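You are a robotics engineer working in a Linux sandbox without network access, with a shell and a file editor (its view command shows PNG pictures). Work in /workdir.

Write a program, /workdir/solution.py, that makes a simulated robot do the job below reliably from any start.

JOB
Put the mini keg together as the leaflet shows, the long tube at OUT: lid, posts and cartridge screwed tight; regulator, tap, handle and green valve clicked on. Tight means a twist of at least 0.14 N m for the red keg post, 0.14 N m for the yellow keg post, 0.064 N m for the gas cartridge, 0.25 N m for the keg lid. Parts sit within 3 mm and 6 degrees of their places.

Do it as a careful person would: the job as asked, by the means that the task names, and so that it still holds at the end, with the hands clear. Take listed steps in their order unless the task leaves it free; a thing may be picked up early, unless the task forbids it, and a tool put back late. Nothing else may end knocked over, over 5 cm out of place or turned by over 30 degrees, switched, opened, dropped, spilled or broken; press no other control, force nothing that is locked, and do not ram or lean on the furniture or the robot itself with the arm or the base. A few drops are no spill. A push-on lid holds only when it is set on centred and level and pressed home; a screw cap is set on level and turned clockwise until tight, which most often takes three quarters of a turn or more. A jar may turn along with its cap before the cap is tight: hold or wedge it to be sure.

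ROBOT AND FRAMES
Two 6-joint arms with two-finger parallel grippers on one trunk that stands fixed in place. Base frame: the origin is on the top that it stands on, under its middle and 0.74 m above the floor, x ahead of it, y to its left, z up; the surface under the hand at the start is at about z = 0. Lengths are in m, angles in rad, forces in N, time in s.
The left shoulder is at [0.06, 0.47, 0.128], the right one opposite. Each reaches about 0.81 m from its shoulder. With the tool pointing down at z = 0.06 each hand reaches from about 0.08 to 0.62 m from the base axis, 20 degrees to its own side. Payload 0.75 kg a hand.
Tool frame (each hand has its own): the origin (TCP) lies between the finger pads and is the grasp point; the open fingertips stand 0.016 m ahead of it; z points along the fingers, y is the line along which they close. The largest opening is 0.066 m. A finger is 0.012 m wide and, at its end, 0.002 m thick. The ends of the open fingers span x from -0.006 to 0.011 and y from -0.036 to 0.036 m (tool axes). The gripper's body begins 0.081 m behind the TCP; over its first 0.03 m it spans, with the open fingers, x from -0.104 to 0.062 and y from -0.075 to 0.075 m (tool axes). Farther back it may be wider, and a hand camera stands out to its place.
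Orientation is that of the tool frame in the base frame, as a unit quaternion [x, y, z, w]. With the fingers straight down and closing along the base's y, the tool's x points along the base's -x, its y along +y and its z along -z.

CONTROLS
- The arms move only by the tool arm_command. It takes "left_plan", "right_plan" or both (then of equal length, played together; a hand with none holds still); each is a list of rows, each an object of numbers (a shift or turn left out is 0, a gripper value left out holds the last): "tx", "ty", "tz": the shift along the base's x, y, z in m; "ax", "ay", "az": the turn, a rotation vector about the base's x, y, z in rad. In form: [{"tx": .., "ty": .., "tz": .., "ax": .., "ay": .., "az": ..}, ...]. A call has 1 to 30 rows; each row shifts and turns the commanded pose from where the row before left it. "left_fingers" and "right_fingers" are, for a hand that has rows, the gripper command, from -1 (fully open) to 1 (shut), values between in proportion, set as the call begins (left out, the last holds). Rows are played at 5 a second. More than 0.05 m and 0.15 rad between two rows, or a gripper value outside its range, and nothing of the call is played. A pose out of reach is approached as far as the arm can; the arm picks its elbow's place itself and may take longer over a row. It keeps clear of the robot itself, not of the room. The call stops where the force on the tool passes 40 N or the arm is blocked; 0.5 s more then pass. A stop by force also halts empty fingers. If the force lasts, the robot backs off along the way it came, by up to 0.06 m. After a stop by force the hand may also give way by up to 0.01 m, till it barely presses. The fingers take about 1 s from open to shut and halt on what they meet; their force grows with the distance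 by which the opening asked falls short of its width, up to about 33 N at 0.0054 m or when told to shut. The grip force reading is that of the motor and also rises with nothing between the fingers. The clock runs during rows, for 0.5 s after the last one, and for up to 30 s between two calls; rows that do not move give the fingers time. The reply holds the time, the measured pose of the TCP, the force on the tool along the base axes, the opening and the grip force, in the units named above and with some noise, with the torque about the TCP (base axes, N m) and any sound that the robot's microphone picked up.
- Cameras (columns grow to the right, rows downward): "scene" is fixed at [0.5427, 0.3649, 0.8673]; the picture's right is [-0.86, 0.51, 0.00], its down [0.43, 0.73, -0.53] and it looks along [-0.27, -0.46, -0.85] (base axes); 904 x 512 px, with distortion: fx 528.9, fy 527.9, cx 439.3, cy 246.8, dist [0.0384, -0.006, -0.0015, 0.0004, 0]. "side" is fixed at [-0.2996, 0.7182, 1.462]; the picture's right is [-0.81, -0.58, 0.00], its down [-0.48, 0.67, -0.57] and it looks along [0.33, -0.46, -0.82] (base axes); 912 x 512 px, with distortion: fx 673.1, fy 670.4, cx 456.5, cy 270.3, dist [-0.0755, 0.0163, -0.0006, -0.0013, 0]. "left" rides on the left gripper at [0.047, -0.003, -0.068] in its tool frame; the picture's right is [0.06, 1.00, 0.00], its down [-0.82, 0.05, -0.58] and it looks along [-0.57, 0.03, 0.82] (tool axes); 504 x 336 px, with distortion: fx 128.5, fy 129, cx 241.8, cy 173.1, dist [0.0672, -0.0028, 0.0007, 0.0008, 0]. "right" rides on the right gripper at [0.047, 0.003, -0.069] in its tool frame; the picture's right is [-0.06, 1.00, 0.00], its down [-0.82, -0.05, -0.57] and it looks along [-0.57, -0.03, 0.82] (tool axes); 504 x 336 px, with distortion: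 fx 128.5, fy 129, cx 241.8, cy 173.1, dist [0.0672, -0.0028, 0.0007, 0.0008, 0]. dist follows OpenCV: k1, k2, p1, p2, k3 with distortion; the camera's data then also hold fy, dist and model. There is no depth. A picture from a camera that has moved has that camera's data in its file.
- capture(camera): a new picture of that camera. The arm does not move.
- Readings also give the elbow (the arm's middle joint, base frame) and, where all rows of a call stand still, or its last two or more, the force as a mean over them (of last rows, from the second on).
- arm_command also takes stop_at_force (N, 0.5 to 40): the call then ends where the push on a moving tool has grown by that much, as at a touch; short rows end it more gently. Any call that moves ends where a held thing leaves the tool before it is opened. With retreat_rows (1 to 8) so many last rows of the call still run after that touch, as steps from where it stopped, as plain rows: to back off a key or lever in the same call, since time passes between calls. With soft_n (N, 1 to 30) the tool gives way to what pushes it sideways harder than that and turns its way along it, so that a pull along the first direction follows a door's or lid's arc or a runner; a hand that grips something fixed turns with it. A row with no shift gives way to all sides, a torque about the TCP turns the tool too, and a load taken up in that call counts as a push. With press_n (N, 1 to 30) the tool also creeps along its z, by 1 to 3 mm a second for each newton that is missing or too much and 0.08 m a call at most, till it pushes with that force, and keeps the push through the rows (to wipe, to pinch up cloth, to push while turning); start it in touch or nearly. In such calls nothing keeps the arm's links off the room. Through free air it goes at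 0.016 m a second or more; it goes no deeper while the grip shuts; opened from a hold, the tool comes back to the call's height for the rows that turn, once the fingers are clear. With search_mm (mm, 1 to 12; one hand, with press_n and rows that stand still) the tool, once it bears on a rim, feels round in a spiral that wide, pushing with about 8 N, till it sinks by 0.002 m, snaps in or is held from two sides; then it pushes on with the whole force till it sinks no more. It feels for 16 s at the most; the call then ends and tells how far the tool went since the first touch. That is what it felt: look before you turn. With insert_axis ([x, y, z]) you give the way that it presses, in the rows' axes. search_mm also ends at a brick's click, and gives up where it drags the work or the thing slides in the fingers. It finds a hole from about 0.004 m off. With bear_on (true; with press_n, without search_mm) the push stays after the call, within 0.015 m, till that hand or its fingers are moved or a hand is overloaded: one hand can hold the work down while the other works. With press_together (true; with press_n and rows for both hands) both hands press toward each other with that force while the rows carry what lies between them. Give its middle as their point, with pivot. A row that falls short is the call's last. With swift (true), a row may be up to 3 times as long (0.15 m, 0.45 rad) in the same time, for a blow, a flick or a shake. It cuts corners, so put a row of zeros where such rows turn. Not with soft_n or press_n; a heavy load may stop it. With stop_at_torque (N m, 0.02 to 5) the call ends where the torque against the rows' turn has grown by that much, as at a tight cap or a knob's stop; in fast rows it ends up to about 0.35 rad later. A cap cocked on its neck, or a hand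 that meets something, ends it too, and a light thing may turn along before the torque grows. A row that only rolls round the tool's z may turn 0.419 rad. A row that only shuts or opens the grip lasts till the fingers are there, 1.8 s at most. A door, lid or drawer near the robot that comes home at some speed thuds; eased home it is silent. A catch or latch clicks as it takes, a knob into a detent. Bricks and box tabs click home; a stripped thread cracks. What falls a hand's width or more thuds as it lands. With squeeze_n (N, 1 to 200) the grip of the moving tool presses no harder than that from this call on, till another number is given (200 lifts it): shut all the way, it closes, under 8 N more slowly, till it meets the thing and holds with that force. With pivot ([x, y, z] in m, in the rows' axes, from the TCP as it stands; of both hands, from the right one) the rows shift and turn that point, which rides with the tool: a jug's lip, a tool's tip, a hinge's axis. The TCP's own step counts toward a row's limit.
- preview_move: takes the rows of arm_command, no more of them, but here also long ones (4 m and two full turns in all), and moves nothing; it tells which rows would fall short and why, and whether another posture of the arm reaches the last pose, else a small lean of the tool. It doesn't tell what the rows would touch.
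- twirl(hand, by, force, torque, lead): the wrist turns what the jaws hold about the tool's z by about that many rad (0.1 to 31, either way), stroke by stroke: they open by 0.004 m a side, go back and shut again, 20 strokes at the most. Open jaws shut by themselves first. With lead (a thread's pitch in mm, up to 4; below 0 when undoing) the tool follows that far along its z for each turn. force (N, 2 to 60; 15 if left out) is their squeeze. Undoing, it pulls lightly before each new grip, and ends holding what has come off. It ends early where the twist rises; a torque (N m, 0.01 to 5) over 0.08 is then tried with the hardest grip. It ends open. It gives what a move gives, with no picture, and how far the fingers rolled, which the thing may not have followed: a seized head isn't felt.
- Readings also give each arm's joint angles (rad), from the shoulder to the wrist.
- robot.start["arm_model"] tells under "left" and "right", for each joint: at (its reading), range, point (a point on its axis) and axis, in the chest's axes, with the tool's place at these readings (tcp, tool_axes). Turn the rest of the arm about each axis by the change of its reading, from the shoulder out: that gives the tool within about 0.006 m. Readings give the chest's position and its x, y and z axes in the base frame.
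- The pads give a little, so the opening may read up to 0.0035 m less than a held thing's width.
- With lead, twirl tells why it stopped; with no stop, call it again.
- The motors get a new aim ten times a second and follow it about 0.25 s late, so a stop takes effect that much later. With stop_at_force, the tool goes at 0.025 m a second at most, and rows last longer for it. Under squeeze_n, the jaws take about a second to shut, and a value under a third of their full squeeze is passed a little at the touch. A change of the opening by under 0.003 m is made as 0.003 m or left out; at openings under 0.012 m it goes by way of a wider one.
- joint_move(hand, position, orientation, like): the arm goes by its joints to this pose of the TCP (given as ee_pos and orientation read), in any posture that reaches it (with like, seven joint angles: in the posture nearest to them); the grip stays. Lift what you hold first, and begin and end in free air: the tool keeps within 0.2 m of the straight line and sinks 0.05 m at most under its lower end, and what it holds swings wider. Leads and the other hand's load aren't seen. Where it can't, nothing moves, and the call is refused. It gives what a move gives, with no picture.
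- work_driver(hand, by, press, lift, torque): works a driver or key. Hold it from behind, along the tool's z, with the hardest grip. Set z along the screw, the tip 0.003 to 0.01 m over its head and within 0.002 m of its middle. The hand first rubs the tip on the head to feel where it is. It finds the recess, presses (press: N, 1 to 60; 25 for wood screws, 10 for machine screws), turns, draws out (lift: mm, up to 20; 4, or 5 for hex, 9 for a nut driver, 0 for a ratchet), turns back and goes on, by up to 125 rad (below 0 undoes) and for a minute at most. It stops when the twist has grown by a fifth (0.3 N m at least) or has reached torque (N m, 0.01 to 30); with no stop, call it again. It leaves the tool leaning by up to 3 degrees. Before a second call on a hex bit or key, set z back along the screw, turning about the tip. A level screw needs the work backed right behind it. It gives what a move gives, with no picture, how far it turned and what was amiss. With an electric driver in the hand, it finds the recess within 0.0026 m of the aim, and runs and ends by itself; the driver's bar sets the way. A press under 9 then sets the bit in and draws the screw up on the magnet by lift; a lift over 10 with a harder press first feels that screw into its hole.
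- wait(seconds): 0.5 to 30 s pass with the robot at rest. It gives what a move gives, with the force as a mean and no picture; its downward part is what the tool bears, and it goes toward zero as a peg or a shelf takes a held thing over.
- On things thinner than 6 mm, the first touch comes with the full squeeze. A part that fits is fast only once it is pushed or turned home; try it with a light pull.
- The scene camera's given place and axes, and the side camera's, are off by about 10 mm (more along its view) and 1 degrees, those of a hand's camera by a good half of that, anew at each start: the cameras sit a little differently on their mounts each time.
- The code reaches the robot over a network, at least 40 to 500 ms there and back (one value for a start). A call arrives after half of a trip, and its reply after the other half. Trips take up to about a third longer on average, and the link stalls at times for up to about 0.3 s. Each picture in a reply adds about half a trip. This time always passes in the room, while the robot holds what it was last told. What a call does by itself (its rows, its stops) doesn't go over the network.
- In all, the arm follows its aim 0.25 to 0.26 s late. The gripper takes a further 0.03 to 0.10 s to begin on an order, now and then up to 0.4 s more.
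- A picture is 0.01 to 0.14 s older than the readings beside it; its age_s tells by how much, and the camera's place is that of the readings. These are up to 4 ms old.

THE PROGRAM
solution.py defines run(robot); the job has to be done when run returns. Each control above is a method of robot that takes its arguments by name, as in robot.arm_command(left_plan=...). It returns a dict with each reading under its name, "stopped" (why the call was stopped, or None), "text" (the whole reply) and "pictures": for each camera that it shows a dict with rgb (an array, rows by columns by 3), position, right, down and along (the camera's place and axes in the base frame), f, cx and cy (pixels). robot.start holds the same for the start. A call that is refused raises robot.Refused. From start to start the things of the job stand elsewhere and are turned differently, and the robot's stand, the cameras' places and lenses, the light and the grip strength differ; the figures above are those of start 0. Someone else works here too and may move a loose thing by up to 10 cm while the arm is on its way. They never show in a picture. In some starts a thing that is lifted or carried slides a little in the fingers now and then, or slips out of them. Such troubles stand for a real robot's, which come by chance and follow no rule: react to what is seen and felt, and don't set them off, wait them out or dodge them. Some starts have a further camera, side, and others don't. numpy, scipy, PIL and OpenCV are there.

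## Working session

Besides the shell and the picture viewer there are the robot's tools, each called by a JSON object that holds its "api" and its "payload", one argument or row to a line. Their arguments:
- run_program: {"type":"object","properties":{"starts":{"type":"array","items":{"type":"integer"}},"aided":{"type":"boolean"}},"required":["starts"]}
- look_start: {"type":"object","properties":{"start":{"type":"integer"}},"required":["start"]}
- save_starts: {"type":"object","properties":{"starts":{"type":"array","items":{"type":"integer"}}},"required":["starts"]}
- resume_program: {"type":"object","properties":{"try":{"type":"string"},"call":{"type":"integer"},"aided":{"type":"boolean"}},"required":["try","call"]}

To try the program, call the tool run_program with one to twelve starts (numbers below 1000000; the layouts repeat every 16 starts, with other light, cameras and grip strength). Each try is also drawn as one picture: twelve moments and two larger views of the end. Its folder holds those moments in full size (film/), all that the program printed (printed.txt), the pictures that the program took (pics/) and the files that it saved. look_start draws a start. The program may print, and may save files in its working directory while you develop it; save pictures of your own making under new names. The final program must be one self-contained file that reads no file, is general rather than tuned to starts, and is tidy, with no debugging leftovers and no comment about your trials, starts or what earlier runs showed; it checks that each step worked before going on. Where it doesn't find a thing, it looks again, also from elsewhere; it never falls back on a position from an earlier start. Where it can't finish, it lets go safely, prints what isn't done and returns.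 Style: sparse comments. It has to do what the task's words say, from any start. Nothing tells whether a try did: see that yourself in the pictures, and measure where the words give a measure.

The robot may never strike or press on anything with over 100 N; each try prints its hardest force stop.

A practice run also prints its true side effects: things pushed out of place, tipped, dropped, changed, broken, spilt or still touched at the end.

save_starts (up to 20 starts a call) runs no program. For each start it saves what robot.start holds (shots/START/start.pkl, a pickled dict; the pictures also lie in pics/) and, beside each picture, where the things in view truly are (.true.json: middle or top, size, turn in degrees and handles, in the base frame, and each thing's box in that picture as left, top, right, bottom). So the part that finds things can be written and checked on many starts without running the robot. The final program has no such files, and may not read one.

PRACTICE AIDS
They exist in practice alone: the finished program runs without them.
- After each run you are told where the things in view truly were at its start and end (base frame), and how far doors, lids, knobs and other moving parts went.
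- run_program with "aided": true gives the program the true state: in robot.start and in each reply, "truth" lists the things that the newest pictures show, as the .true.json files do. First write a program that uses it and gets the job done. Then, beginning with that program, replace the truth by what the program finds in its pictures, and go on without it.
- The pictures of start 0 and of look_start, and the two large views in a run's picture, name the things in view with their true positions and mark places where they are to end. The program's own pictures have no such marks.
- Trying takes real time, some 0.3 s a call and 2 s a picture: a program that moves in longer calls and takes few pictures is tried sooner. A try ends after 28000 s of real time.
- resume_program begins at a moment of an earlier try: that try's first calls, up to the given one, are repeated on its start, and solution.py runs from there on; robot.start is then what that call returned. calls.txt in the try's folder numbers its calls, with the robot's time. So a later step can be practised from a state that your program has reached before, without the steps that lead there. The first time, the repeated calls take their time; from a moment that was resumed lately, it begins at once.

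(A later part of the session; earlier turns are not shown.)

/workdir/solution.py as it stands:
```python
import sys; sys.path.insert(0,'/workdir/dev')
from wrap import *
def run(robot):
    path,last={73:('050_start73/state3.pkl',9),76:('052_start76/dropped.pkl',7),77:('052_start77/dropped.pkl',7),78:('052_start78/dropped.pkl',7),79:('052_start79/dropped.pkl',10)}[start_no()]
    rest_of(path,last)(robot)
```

```bash
cd /workdir && ls && wc -l src/*.py && ls runs 2>/dev/null | tail -5; ls -d */ | head -30; cat dev/entry.py; cat dev/build.py
```

```text
dev
pics
runs
shots
solution.py
src
start0
tmp
   122 src/00_geometry.py
   317 src/10_vision.py
   125 src/20_hand.py
   169 src/30_kinds.py
   389 src/40_arm.py
   121 src/50_find.py
   253 src/55_parts.py
   133 src/60_survey.py
   169 src/65_scene.py
   202 src/70_plan.py
   146 src/80_handle.py
   393 src/85_steps.py
    26 src/90_run.py
  2565 total
057_start74
058_start76
059_start79
060_start73
061_start76
dev/
pics/
runs/
shots/
src/
start0/
tmp/
import sys; sys.path.insert(0,'/workdir/dev')
from wrap import whole as run
"""src/*.py -> one file without the dev hooks"""
import ast, glob, re, sys
out=[]
def hook(n):
    if isinstance(n,ast.Expr) and isinstance(n.value,ast.Call) and getattr(n.value.func,'id','') in('note','shown'): return True
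    if isinstance(n,ast.FunctionDef) and n.name in('note','shown'): return True
    return isinstance(n,(ast.For,ast.If)) and not n.orelse and all(hook(b) for b in n.body)
for f in sorted(glob.glob('/workdir/src/*.py')):
    s=open(f).read(); L=s.split('\n'); drop=set()
    for n in ast.walk(ast.parse(s)):
        if hook(n): drop|=set(range(n.lineno-1,n.end_lineno))
    keep=[]
    for i,l in enumerate(L):
        if '  # dev: ' in l: keep.append(l[:len(l)-len(l.lstrip())]+l.split('  # dev: ')[1])
        elif i not in drop and not l.endswith('  # dev'): keep.append(l)
    out.append('\n'.join(keep).strip('\n'))
s=re.sub(r'\n{4,}','\n\n\n','\n\n\n'.join(out))+'\n'
ast.parse(s)
open(sys.argv[1] if len(sys.argv)>1 else '/workdir/solution.py','w').write(s)
L=s.split('\n'); print(len(L),'lines; over 120:',[i+1 for i,l in enumerate(L) if len(l)>120])
```

```bash
cd /workdir && cat dev/wrap.py && cat src/85_steps.py src/90_run.py
```

```text
"""dev entry: the real run() with logging, truth lines and a state saved after each step"""
import sys; sys.path.insert(0,'/workdir/dev')
import lib
from lib import *
Thing.__str__=lambda p:(lambda t:'err '+str(np.round((p.middle-t['centre'])*1e3).astype(int).tolist())+f' tilt {t["tilt"]:.0f}' if t else '')(truth_of(p.kind,p.middle))
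_complete=Bench.complete; _init=Bench.__init__; _recover=Bench.recover; _sits=Bench.sits
def save(B,k): dump(dict(w=B.world,B=B,n=ROBOT[0].n,k=k),f'state{k}.pkl'); note('SAVED',k,'t',float(B.world.reading['clock']))
def complete(B,step):
    _complete(B,step)
    if step.thread: say_truth(step.kind,carry(B.keg.pose,step.seat[:3,3]))
    save(B,len(B.done))
def init(B,w): _init(B,w); save(B,0)
_load=Bench.sight_load; _mark=Bench.mark_seated; EXTRA=[0]
def case(name,**k):
    os.makedirs('cases',exist_ok=True); dump(dict(truth=getattr(ROBOT[0],'truth',[]),**k),f'cases/{ROBOT[0].n:04}_{name}.pkl')
def sits(B,part,step,pictures):
    case('sits',B=B,part=part,k=STEPS.index(step),pictures=pictures)
    r=_sits(B,part,step,pictures); say_truth(step.kind,carry(B.keg.pose,step.seat[:3,3])); return r
def load(B,pictures):
    case('load',B=B,pictures=pictures); return _load(B,pictures)
def mark(B,part,step):
    if EXTRA[0] and step.kind in (SHORT_TUBE,LONG_TUBE,POPPET):
        note('EXTRA'); B.sits(part,step,close_views(B.world,carry(B.keg.pose@part.seat,UP*part.kind.height)))
    _mark(B,part,step)
Bench.sight_load=load; Bench.mark_seated=mark
Bench.complete=complete; Bench.__init__=init; Bench.sits=sits
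@guarded
def whole(robot):
    os.system('cp -r /workdir/src src'); lib.run(robot)
def rest_of(path,last=13):
    @guarded
    def run(robot):
        S=resumed(robot,glob.glob('/workdir/runs/'+path)[0]); B=S['B']; B.__class__=Bench
        B.done=dict(zip(STEPS,B.seated))
        for t in B.world.things:
            if t.kind.name=='leaflet': t.kind=LEAFLET
        try:
            for _ in range(16):
                left=[s for s in STEPS[:last] if s not in B.done]
                if left: B.complete(left[0])
        except Trouble as e: print('Stopped',e)
        clear_away(B.world,B)
    return run
# ---------------------------------------------------------------- putting parts on

class Thread:
    """Pitch (mm) and turns of a thread; where the part is held (height and width, mm); the
    squeeze and the push on it (N); and the twist at which it counts as tight (N m)."""

    def __init__(self, pitch, turns, height, width, squeeze, push, twist):
        self.pitch, self.height, self.width = np.array([pitch, height, width]) * MM
        self.turns, self.squeeze, self.push, self.twist = turns, squeeze, push, twist


class Step:
    """A part's seat on the keg (x, z) and the way there, in mm.

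    Counted from the seat, the part is free at clear, meets the narrow fit at mouth, has surely
    entered it at inside, is let go at lift and then stands at rest."""

    def __init__(self, kind, x, z, play, heights, thread=None, click=False):
        self.kind, self.seat, self.thread, self.click = kind, shift(x * MM, 0, z * MM), thread, click
        self.clear, self.mouth, self.inside, self.lift, self.rest = np.array(heights) * MM
        self.play, self.slender = play * MM, kind in SLENDER


POST_THREAD = Thread(1.5, 3, 28, 17.4, 200, 2, 0.14)
STEPS = [
    Step(GASKET, 0, 112, 2, (14, 14, 18, 13, 0)),
    Step(LID, 0, 118, 1.2, (8, 8, 6.7, 4, 4), Thread(2, 2, 10, 53.6, 28, 6, 0.25)),
    Step(VALVE, 0, 125.5, 1.5, (6.5, 6.5, 9, 3.5, 3.5), click=True),
    Step(SHORT_TUBE, -PORT_X, 90, 0.9, (34, 34, 25, 17, 0)),
    Step(LONG_TUBE, PORT_X, 20, 0.9, (104, 104, 95, 32, 0)),
    Step(POPPET, -PORT_X, 120, 0.6, (7, 7, 4, 0, 0)),
    Step(POPPET, PORT_X, 120, 0.6, (7, 7, 4, 0, 0)),
    Step(RED_POST, -PORT_X, 112.7, 1.2, (32, 11.3, 8.3, 4.5, 4.5), POST_THREAD),
    Step(YELLOW_POST, PORT_X, 112.7, 1.2, (32, 11.3, 8.3, 4.5, 4.5), POST_THREAD),
    Step(REGULATOR, -PORT_X, 128, 0.7, (17.5, 17.5, 12, 1, 1), click=True),
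    Step(TAP, PORT_X, 128, 0.7, (17.5, 17.5, 12, 1, 1), click=True),
    Step(CARTRIDGE, -PORT_X, 159, 0.8, (9, 9, 5.5, 3, 3), Thread(1, 3, 31, 17.8, 22, 2, 0.064)),
    Step(HANDLE, PORT_X, 158.5, 1.2, (10.5, 10.5, 6, 1.5, 1.5), click=True)]
SPOTS = grid(span(4, 0.25), span(4, 0.25), [0]) * MM
SEAT_DOUBT = np.array([0.7 * MM, 0.7 * MM, 1 * MM, 0.03, 0.03, 0.05])
ATTEMPTS, SETBACKS, PECKS, LIGHT = 7, 6, 12, 6.


def shows_flange(picture, port):
    """Whether a port's dark bore is narrowed by a tube's bright flange. It takes a near, steep view."""
    way, around = picture.eye - port, port + ring(0.007, 8, 0.002)
    if (norm(way) > 0.19 or angle_between(way, UP) > 51 * DEG or not picture.shows(picture.project(around)).all()
            or hidden(picture.eye, around, picture.hands).any()):
        return False
    centres, grey = port + grid(span(3.9, 0.3), span(3.9, 0.3), [0]) * MM, picture.rgb.mean(2, np.float32)
    dark, lip, flange, rim = (sample(grey, picture.project(centres[:, None] + ring(radius * MM, 16))).mean(1)
                              for radius in (1.2, 2.8, 3.8, 5.6))
    k = (dark + 0.5 * lip - rim).argmin()
    note('flange', (flange[k] - dark[k]) / (rim[k] - dark[k]), dark[k] / rim[k], (centres[k] - port) * 1e3)
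    return dark[k] < 0.55 * rim[k] and 0.72 < (flange[k] - dark[k]) / (rim[k] - dark[k]) < 1.02


class Bench(Hands):
    """Puts the parts on the keg."""

    part = witness = None

    def watch(self, arm, step, home):
        """Brings the other hand to where its camera sees the seat from another side; gives that arm."""
        other, seat = self.world.other(arm), home @ arm.grip
        point, above = carry(seat, UP * step.mouth), shift(z=step.mouth + 0.004)
        q, eyes = viewpoints(other, point, (0.13, 0.15, 0.18, 0.22, 0.27), range(-75, 31, 10), 0.02, 36)
        tools = [arm.pose, shift(z=step.lift) @ home, arm.within_reach(home @ shift(z=-BACK_OFF))]
        centres, radii = arm.balls(arm.solve(np.array(tools)), arm.plan.width + RELEASE)
        marks = np.vstack([carry(seat, ring(step.kind.foot + MM, 8, step.mouth + z)) for z in (0.001, 0.005, 0.009)])
        blockers = blockers_of(self.near(point, [arm.load], 0.1)) + [(hand_hulls(arm.opening), above @ home)]
        own = (above @ home @ arm.mount())[:3, 3]
        worth = np.sin(angle_between(eyes - point, own - point)) / norm(eyes - point) * ramp(unit(eyes - point)[:, 2], 0, 0.3)
        options = []
        for k in np.argsort(-worth)[:150]:
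            balls, sizes = other.balls(q[k])
            if np.nanmin(norm(balls[:, None, None] - centres) - sizes[:, None, None] - radii) > 0.03:
                seen = 1 - hidden(eyes[k], marks, blockers).mean()
                options.append((worth[k] * seen - 0.15 * effort(q[k], other.q), k))
        for value, k in sorted(options, reverse=True)[:3]:
            note('watch', value, (eyes[k] - point) * 1e3, angle_between(eyes[k] - point, own - point) / DEG)
            try:
                other.travel(q[k], rest=2)
                return other
            except Trouble:
                other.relax()

    def both_looks(self, arm):
        return [eye.look() for eye in (self.witness, arm) if eye]

    def aim(self, arm, least=0.17):
        """Looks at the held part and the keg; gives the tool frame that has the part in its seat.

        least is how well the part has to show."""
        seat, plan = arm.load.seat, arm.plan
        keg, pictures = self.register(self.both_looks(arm), seat[:3, 3])
        load = self.sight_load(pictures)  # dev: self.sight_load(pictures)
        for picture in pictures: shown('aim' + picture.arm.side[0], picture, (arm.load.kind, load.pose), (KEG, keg))
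        swing = angle_between(arm.grip[:3, 2], plan.grip[:3, 2])
        if abs(arm.opening - plan.held) > 3 * MM or plan.seen < least or swing > 28 * DEG:
            raise BadGrip(f'the {arm.load.kind.name} has slipped')
        return frame((flat_pose(keg) @ seat)[:3, :3], carry(keg, seat[:3, 3])) @ inverse(arm.grip)

    def hover(self, arm, step):
        self.witness, home = None, self.keg.pose @ arm.load.seat @ inverse(arm.grip)
        arm.travel(arm.solve(arm.within_reach(shift(z=step.clear + 0.02) @ home)), 2)
        self.witness = self.watch(arm, step, home)
        arm.slide(shift(z=step.clear + 0.008) @ self.aim(arm), step=0.004, learn=0.8)
        if step.clear > step.mouth:
            home = self.aim(arm)
            self.centre(arm, carry(home, arm.grip[:3, 3]) + UP * (step.clear + 0.004), 0.7 * MM)
            arm.slide(shift(z=step.mouth - step.clear + 0.003) @ arm.pose, 0.005, 0.006, learn=0.5)

    def centre(self, arm, spot, within):
        """Brings the held part's foot to a spot, leaving the hand turned as it is."""
        foot = arm.grip[:3, 3]
        arm.dip(foot, spot[2])
        arm.settle(frame(p=spot - carry(arm.pose, foot)) @ arm.pose, foot, within, 1.5 * MM)

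    def lower(self, arm, step, seat):
        """Lets the held part down toward its seat under a light push.

        A slender part would swing in the fingers under that push, so it first feels for the rim."""
        foot, level = arm.grip[:3, 3], seat[2]
        if step.slender and arm.touch(foot, seat + UP * step.mouth):
            return
        depth = min(max(step.rest, step.mouth - 0.009) - 0.002, step.inside - 0.003)
        arm.dip(foot, level + (step.lift if step.kind is GASKET else depth), LIGHT)
        if step.kind is VALVE:
            arm.feel_in(22)

    def insert(self, arm, step):
        """Sets the held part into its fit. After each miss the likeliest untried spot is next."""
        odds, patience = (1 + (norm(SPOTS) / MM) ** 2) ** -2, PECKS
        hits = np.exp(-(norm(SPOTS[:, None] - SPOTS) / (step.play + 0.3 * MM)) ** 2)
        while patience > 0:
            home = self.aim(arm)
            if angle_between((arm.pose @ arm.grip)[:3, 2], UP) > (1.5 if step.kind is LONG_TUBE else 3) * DEG:
                note('upright', angle_between((arm.pose @ arm.grip)[:3, 2], UP) / DEG)
                arm.slide(shift(z=step.mouth + 0.007) @ home, step=0.004, learn=0.5)
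            aside, foot = SPOTS[(hits @ odds).argmax()], arm.grip[:3, 3]
            seat = carry(home, foot)
            self.centre(arm, seat + aside + UP * (step.mouth + (0.005 if step.slender else 0.003)), 0.3 * MM)
            before = carry(arm.pose, foot) - seat  # dev
            self.lower(arm, step, seat + aside)
            landed = carry(arm.pose, foot) - seat
            note('try', aside[:2] * 1e3, 'from', before * 1e3, 'to', landed * 1e3, 'mouth', step.mouth * 1e3, arm.read('wrist_force'), landed[2] < step.inside)
            if norm((landed - aside)[:2]) > 0.007:
                raise BadGrip(f'the {step.kind.name} was pushed aside')
            if landed[2] < step.inside and (self.click(arm) if step.click else self.entered(arm, step)):
                return self.sink(arm, seat[2] + step.lift)
            patience -= 4 if landed[2] < step.inside else 3 if arm.plan.seen < 0.26 else 1
            odds = odds * (1 - 0.8 * np.exp(-(norm(SPOTS - landed * [1, 1, 0]) / (step.play + 0.3 * MM)) ** 2))
            arm.dip(foot, seat[2] + step.mouth + (0.009 if step.slender else 0.007))
        raise BadGrip(f'the {step.kind.name} does not go in')

    def entered(self, arm, step):
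        """Whether a second look also shows the held part's foot down in the fit."""
        home = self.aim(arm, 0)
        off = carry(arm.pose, arm.grip[:3, 3]) - carry(home, arm.grip[:3, 3])
        note('IN seen', off * 1e3)
        return off[2] < step.inside + 1.2 * MM and norm(off[:2]) < (0.01 if step.kind in TUBES else 0.007)

    def sink(self, arm, height):
        """Takes a tube that has found its port on down, upright, till its foot is at a height."""
        tube = arm.pose @ arm.grip
        way = tube[2, 3] - height
        if way > 0.004:
            port = carry(tube, UP * (PORT_TOP * MM - tube[2, 3]))
            start = nudged(arm.pose, np.r_[0, 0, 0, rotvec(bend(tube[:3, 2], UP))], port)
            for down in np.linspace(0, way, int(way / 0.02) + 2)[1:]:
                arm.slide(shift(z=-down) @ start, step=0.005, learn=0.5)
                note('sink', down * 1e3, (arm.pose[:3, 3] - start[:3, 3]) * 1e3, arm.read('wrist_force'))
        arm.relax()

    def click(self, arm):
        """Presses harder and harder, and once more after the snap."""
        q = arm.q
        for force in (10, 15, 20, 25, 29, 33):
            snapped = self.world.snaps
            arm.press(q, arm.grip[:3, 3], force)
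            note('press', force, arm.read('wrist_force'))
            if snapped:
                break
        arm.relax()
        return self.world.snaps

    def pat(self, arm):
        """Pushes the gasket down round the neck with the tips of the open fingers."""
        down = frame(arm.pose[:3, :3], self.keg.middle + UP * 0.005) @ frame(p=-TIP)
        arm.set_fingers(0.045)
        arm.slide(shift(z=0.02) @ down)
        arm.settle(shift(z=0.02) @ down, TIP, 1 * MM, 2 * MM, 2)
        arm.slide(down, step=0.004)
        note('pat', (arm.pose[:3, 3] - down[:3, 3]) * 1e3, arm.read('wrist_force'))
        arm.withdraw(BACK_OFF)

    def sits(self, part, step, pictures):
        """Whether the pictures show a part standing in its seat, and not what it would hide there."""
        kind = part.kind
        keg, pictures = self.register(pictures, part.seat[:3, 3])
        T = keg @ part.seat @ shift(z=step.rest)
        if kind in TUBES:
            return any(shows_flange(picture, carry(T, UP * (kind.height - MM))) for picture in pictures)

        def covered(picture, keg):
            P, t = self.keg_edges(picture, keg, part)
            behind = hidden(picture.eye, P, [(kind.bodies, T)])
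            return P[behind], t[behind]

        blockers = blockers_of(self.near(T[:3, 3], [part], 0.05))
        fit = Fit(pictures, edges_of(kind, blockers), T, kind.middle, SEAT_DOUBT, (2, 1.5), slack=VIEW_SLACK)
        bare = Fit(pictures, covered, keg, part.seat[:3, 3], SEAT_DOUBT / 3, (1.5,))
        score = merit(kind, fit, pictures, blockers, seated=True) - 0.55 * bare.score
        note('sits', kind.name, score, bare.score, len(pictures), difference(T, fit.pose, fit.about) * 1e3)
        for picture in pictures[-2:]: shown('sits' + picture.arm.side[0], picture, (kind, fit.pose))
        return score > (0.18 if kind is POPPET else 0.26)

    def inspect(self, part, step, steep=False):
        """Looks from several sides whether a part stands in its seat."""
        top = carry(self.keg.pose @ part.seat, UP * part.kind.height)
        return self.sits(part, step, close_views(self.world, top, steep or part.kind in TUBES))

    def mark_seated(self, part, step):
        if step.thread:
            part.seat = part.seat @ shift(z=step.rest)
        part.turns, part.torques, part.firm, part.tight = 0., [0.04], 0, not step.thread
        part.pose = self.keg.pose @ part.seat
        self.seated.append(part)

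    def screw(self, part, step):
        """Turns a part clockwise, stroke by stroke, till the torque shows that it is tight."""
        thread, facing = step.thread, part.pose[:3, :3]
        plan = cheapest(best_stroke(arm, part, thread.height, thread.width) for arm in self.world.arms)
        if not np.isfinite(plan.cost):
            raise Trouble(f'no way to turn the {part.kind.name}')
        arm = plan.arm
        note('stroke', arm.side, plan.cost, plan.arc / DEG, plan.lean / DEG)
        park(self.world.other(arm))
        self.close_in(part, plan)
        while True:
            start, axis = part.pose @ plan.tool, part.pose[:3, 3]
            way_left = part.seat[2, 3] - step.seat[2, 3]

            def sunk(angle):
                return min(thread.pitch * angle / (2 * np.pi), way_left)

            def turned(angles):
                q = arm.solve(np.array([nudged(start, np.r_[0, 0, -sunk(a), 0, 0, -a], axis) for a in angles]))
                if not arm.reaches(q, -0.1).all():
                    raise Trouble('out of reach')
                return q

            self.grip(part, plan, thread.squeeze)
            arm.load = None
            angle = self.stroke(arm, part, plan.arc, thread, turned)
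            part.seat = step.seat if part.tight else shift(z=-sunk(angle)) @ part.seat
            arm.relax()
            arm.set_fingers(plan.opening)
            if part.tight:
                break
            if part.turns > thread.turns + 1.5:
                raise Trouble(f'the {part.kind.name} does not get tight')
            arm.follow(turned(np.linspace(angle, 0, int(angle / 0.14) + 2)), rest=2)
            picture = arm.look()
            self.sight_keg([picture], part.seat[:3, 3])
            part.pose = frame(facing, part.pose[:3, 3])
            self.recheck(part, [picture])
            arm.settle(part.pose @ plan.tool, UP * DEPTHS[1], 0.6 * MM, 1.5 * MM, 3)
        arm.withdraw(BACK_OFF)
        self.find_keg(arm)

    def stroke(self, arm, part, arc, thread, turned):
        """Turns the held part through an arc, or till the twist stays well above that of tight."""
        angle, opening = 0., arm.opening
        log = []  # dev
        while angle < arc - 0.05 and not part.tight:
            near_end = part.turns > thread.turns - 0.25
            way = np.linspace(angle, min(angle + (0.14 if part.firm else 0.25 if near_end else 0.5), arc), 7)
            path = turned(way)
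            stopped = arm.follow(path[1:], rest=0, force=thread.push, stop_at_torque=1.6 * thread.twist)
            angle = way[-1]
            if stopped:
                angle = np.interp(arm.q[5], path[:, 5], way)
                arm.follow(turned(angle + np.arange(1, 5) * 0.03), rest=0, force=thread.push)
                angle += 0.12
            part.turns += (angle - way[0]) / (2 * np.pi)
            part.torques.append(arm.read('torque')[2])
            twist = (part.torques[-1] - np.median(part.torques)) / thread.twist
            slipped = arm.opening < opening - 2.5 * MM
            firm = twist > (1.35 if near_end else 2.4) or (stopped or slipped) and part.turns > thread.turns
            part.firm = part.firm + 1 if firm else 0
            part.tight = part.firm > 1 or near_end and twist > 2.4
            log.append(f'{"S" * int(stopped)}{"X" * int(slipped)}{part.torques[-1] * 100:.0f}/{arm.read("wrist_force")[2]:.0f}')  # dev
            if slipped:
                break
        note('stroke', ' '.join(log), arm.opening * 1e3, 'turns', part.turns, part.tight)
        return angle

    def take(self, part, step):
        """Picks a part up in a way that serves at its seat; gives the arm."""
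        arms, kind = self.world.arms, part.kind
        seat = self.keg.pose @ step.seat @ shift(z=step.lift)
        places = {arm: place_costs(arm, kind, seat, step.clear - step.lift + 0.016, step.play, [part]) for arm in arms}
        plan = self.choose(part, places, (HEADINGS != 0) * (0. if kind.round else 15.))
        part.seat = step.seat @ spin(plan.yaw)
        self.pick(part, plan)
        return plan.arm

    def poppet_stands(self, step):
        """Before a post hides it: whether its poppet is still in the port. If not, that step is open again."""
        under = next(other for other in STEPS if other.kind is POPPET and other.seat[0, 3] == step.seat[0, 3])
        poppet = self.done[under]
        if self.inspect(poppet, under) or self.inspect(poppet, under, steep=True):
            return True
        self.seated.remove(self.done.pop(under))
        self.find_again(poppet)
        return False

    def fetch(self, step):
        """The part for a step. One that is nowhere to be found may have slipped into its seat."""
        parts = self.loose(step.kind) or [self.search(step.kind)]
        part = max(parts, key=lambda part: part.middle[1]) if parts[0] else Thing(step.kind, self.keg.pose @ step.seat)
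        part.seat = step.seat
        if not parts[0]:
            if not self.inspect(part, step):
                raise Trouble(f'the {step.kind.name} was not found')
            self.world.things.append(part)
            if not step.click:
                self.mark_seated(part, step)
        return part

    def attempt(self, step):
        part = self.part = self.part or self.fetch(step)
        if part not in self.seated:
            if step.thread is POST_THREAD and not any(arm.load for arm in self.world.arms):
                if not self.poppet_stands(step):
                    return
            arm = next((arm for arm in self.world.arms if arm.load), None) or self.take(part, step)
            self.hover(arm, step)
            self.insert(arm, step)
            self.let_go(arm)
            if step.kind is GASKET:
                self.pat(arm)
            if not step.click and not self.sits(part, step, self.both_looks(arm)):
                raise Trouble(f'the {part.kind.name} is not in its seat')
            self.mark_seated(part, step)
        if not part.tight:
            self.screw(part, step)
        self.done[step] = part

    def recover(self, step, keep):
        """Frees the hands and looks where the keg and the part now are. keep: go on with a held part."""
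        part, arms = self.part, self.world.arms
        seat = self.keg.pose @ step.seat
        for arm in arms:
            foot = carry(arm.pose, arm.grip[:3, 3]) - seat[:3, 3] if arm.load else np.ones(3)
            in_port = step.kind in TUBES and norm(foot[:2]) < 0.004 and foot[2] < step.inside
            if arm.load and (in_port or step.click and self.world.snaps):
                self.let_go(arm)
            self.free_hand(arm, max(0.02, step.clear + 0.01 - foot[2]) if norm(foot[:2]) < 0.02 else 0.02)
        arm = max(arms, key=lambda arm: effort(arm.q, home_angles(arm)) + 9 * bool(arm.load))
        if arm.load and not (keep and abs(arm.opening - arm.plan.held) < 3 * MM):
            self.set_aside(arm)
        self.find_keg(arm)
        if part in self.seated and not part.tight and part.turns < 0.5:
            self.seated.remove(part)
            part.seat = step.seat
        if not part or arm.load or part in self.seated:
            return
        if step.click and self.world.snaps:
            return self.mark_seated(part, step)
        if norm((part.middle - carry(self.keg.pose, part.seat[:3, 3]))[:2]) < 0.04 and self.inspect(part, step):
            part.pose = self.keg.pose @ part.seat @ shift(z=step.rest)
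            if not step.click:
                self.mark_seated(part, step)
        else:
            self.find_again(part)
            self.part = None

    def complete(self, step):
        self.part, self.world.snaps, self.world.tried = None, 0, []
        keep = False
        for failures in range(ATTEMPTS):
            try:
                if failures:
                    self.recover(step, keep)
                return self.attempt(step)
            except Exception as trouble:
                note('TROUBLE', trouble if isinstance(trouble, Trouble) else __import__('traceback').format_exc())
                keep = not keep and not isinstance(trouble, BadGrip)
                if failures == ATTEMPTS - 1:
                    raise
def clear_away(world, bench):
    """Sets down whatever is still held and takes both hands away."""
    for arm in world.arms:
        try:
            if bench:
                bench.free_hand(arm)
            if arm.load:
                bench.set_aside(arm)
            park(arm)
        except Exception as trouble:
            print(f'The {arm.side} hand could not be cleared: {trouble}')


def run(robot):
    world, bench, left = World(robot), None, STEPS
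    try:
        bench = Bench(world)
        for _ in range(len(STEPS) + SETBACKS):
            if left:
                bench.complete(left[0])
                left = [step for step in STEPS if step not in bench.done]
    except Exception as trouble:
        print(f'Stopped: {trouble}.')
    if left:
        print('Not done:', ', '.join(step.kind.name for step in left))
    clear_away(world, bench)
```

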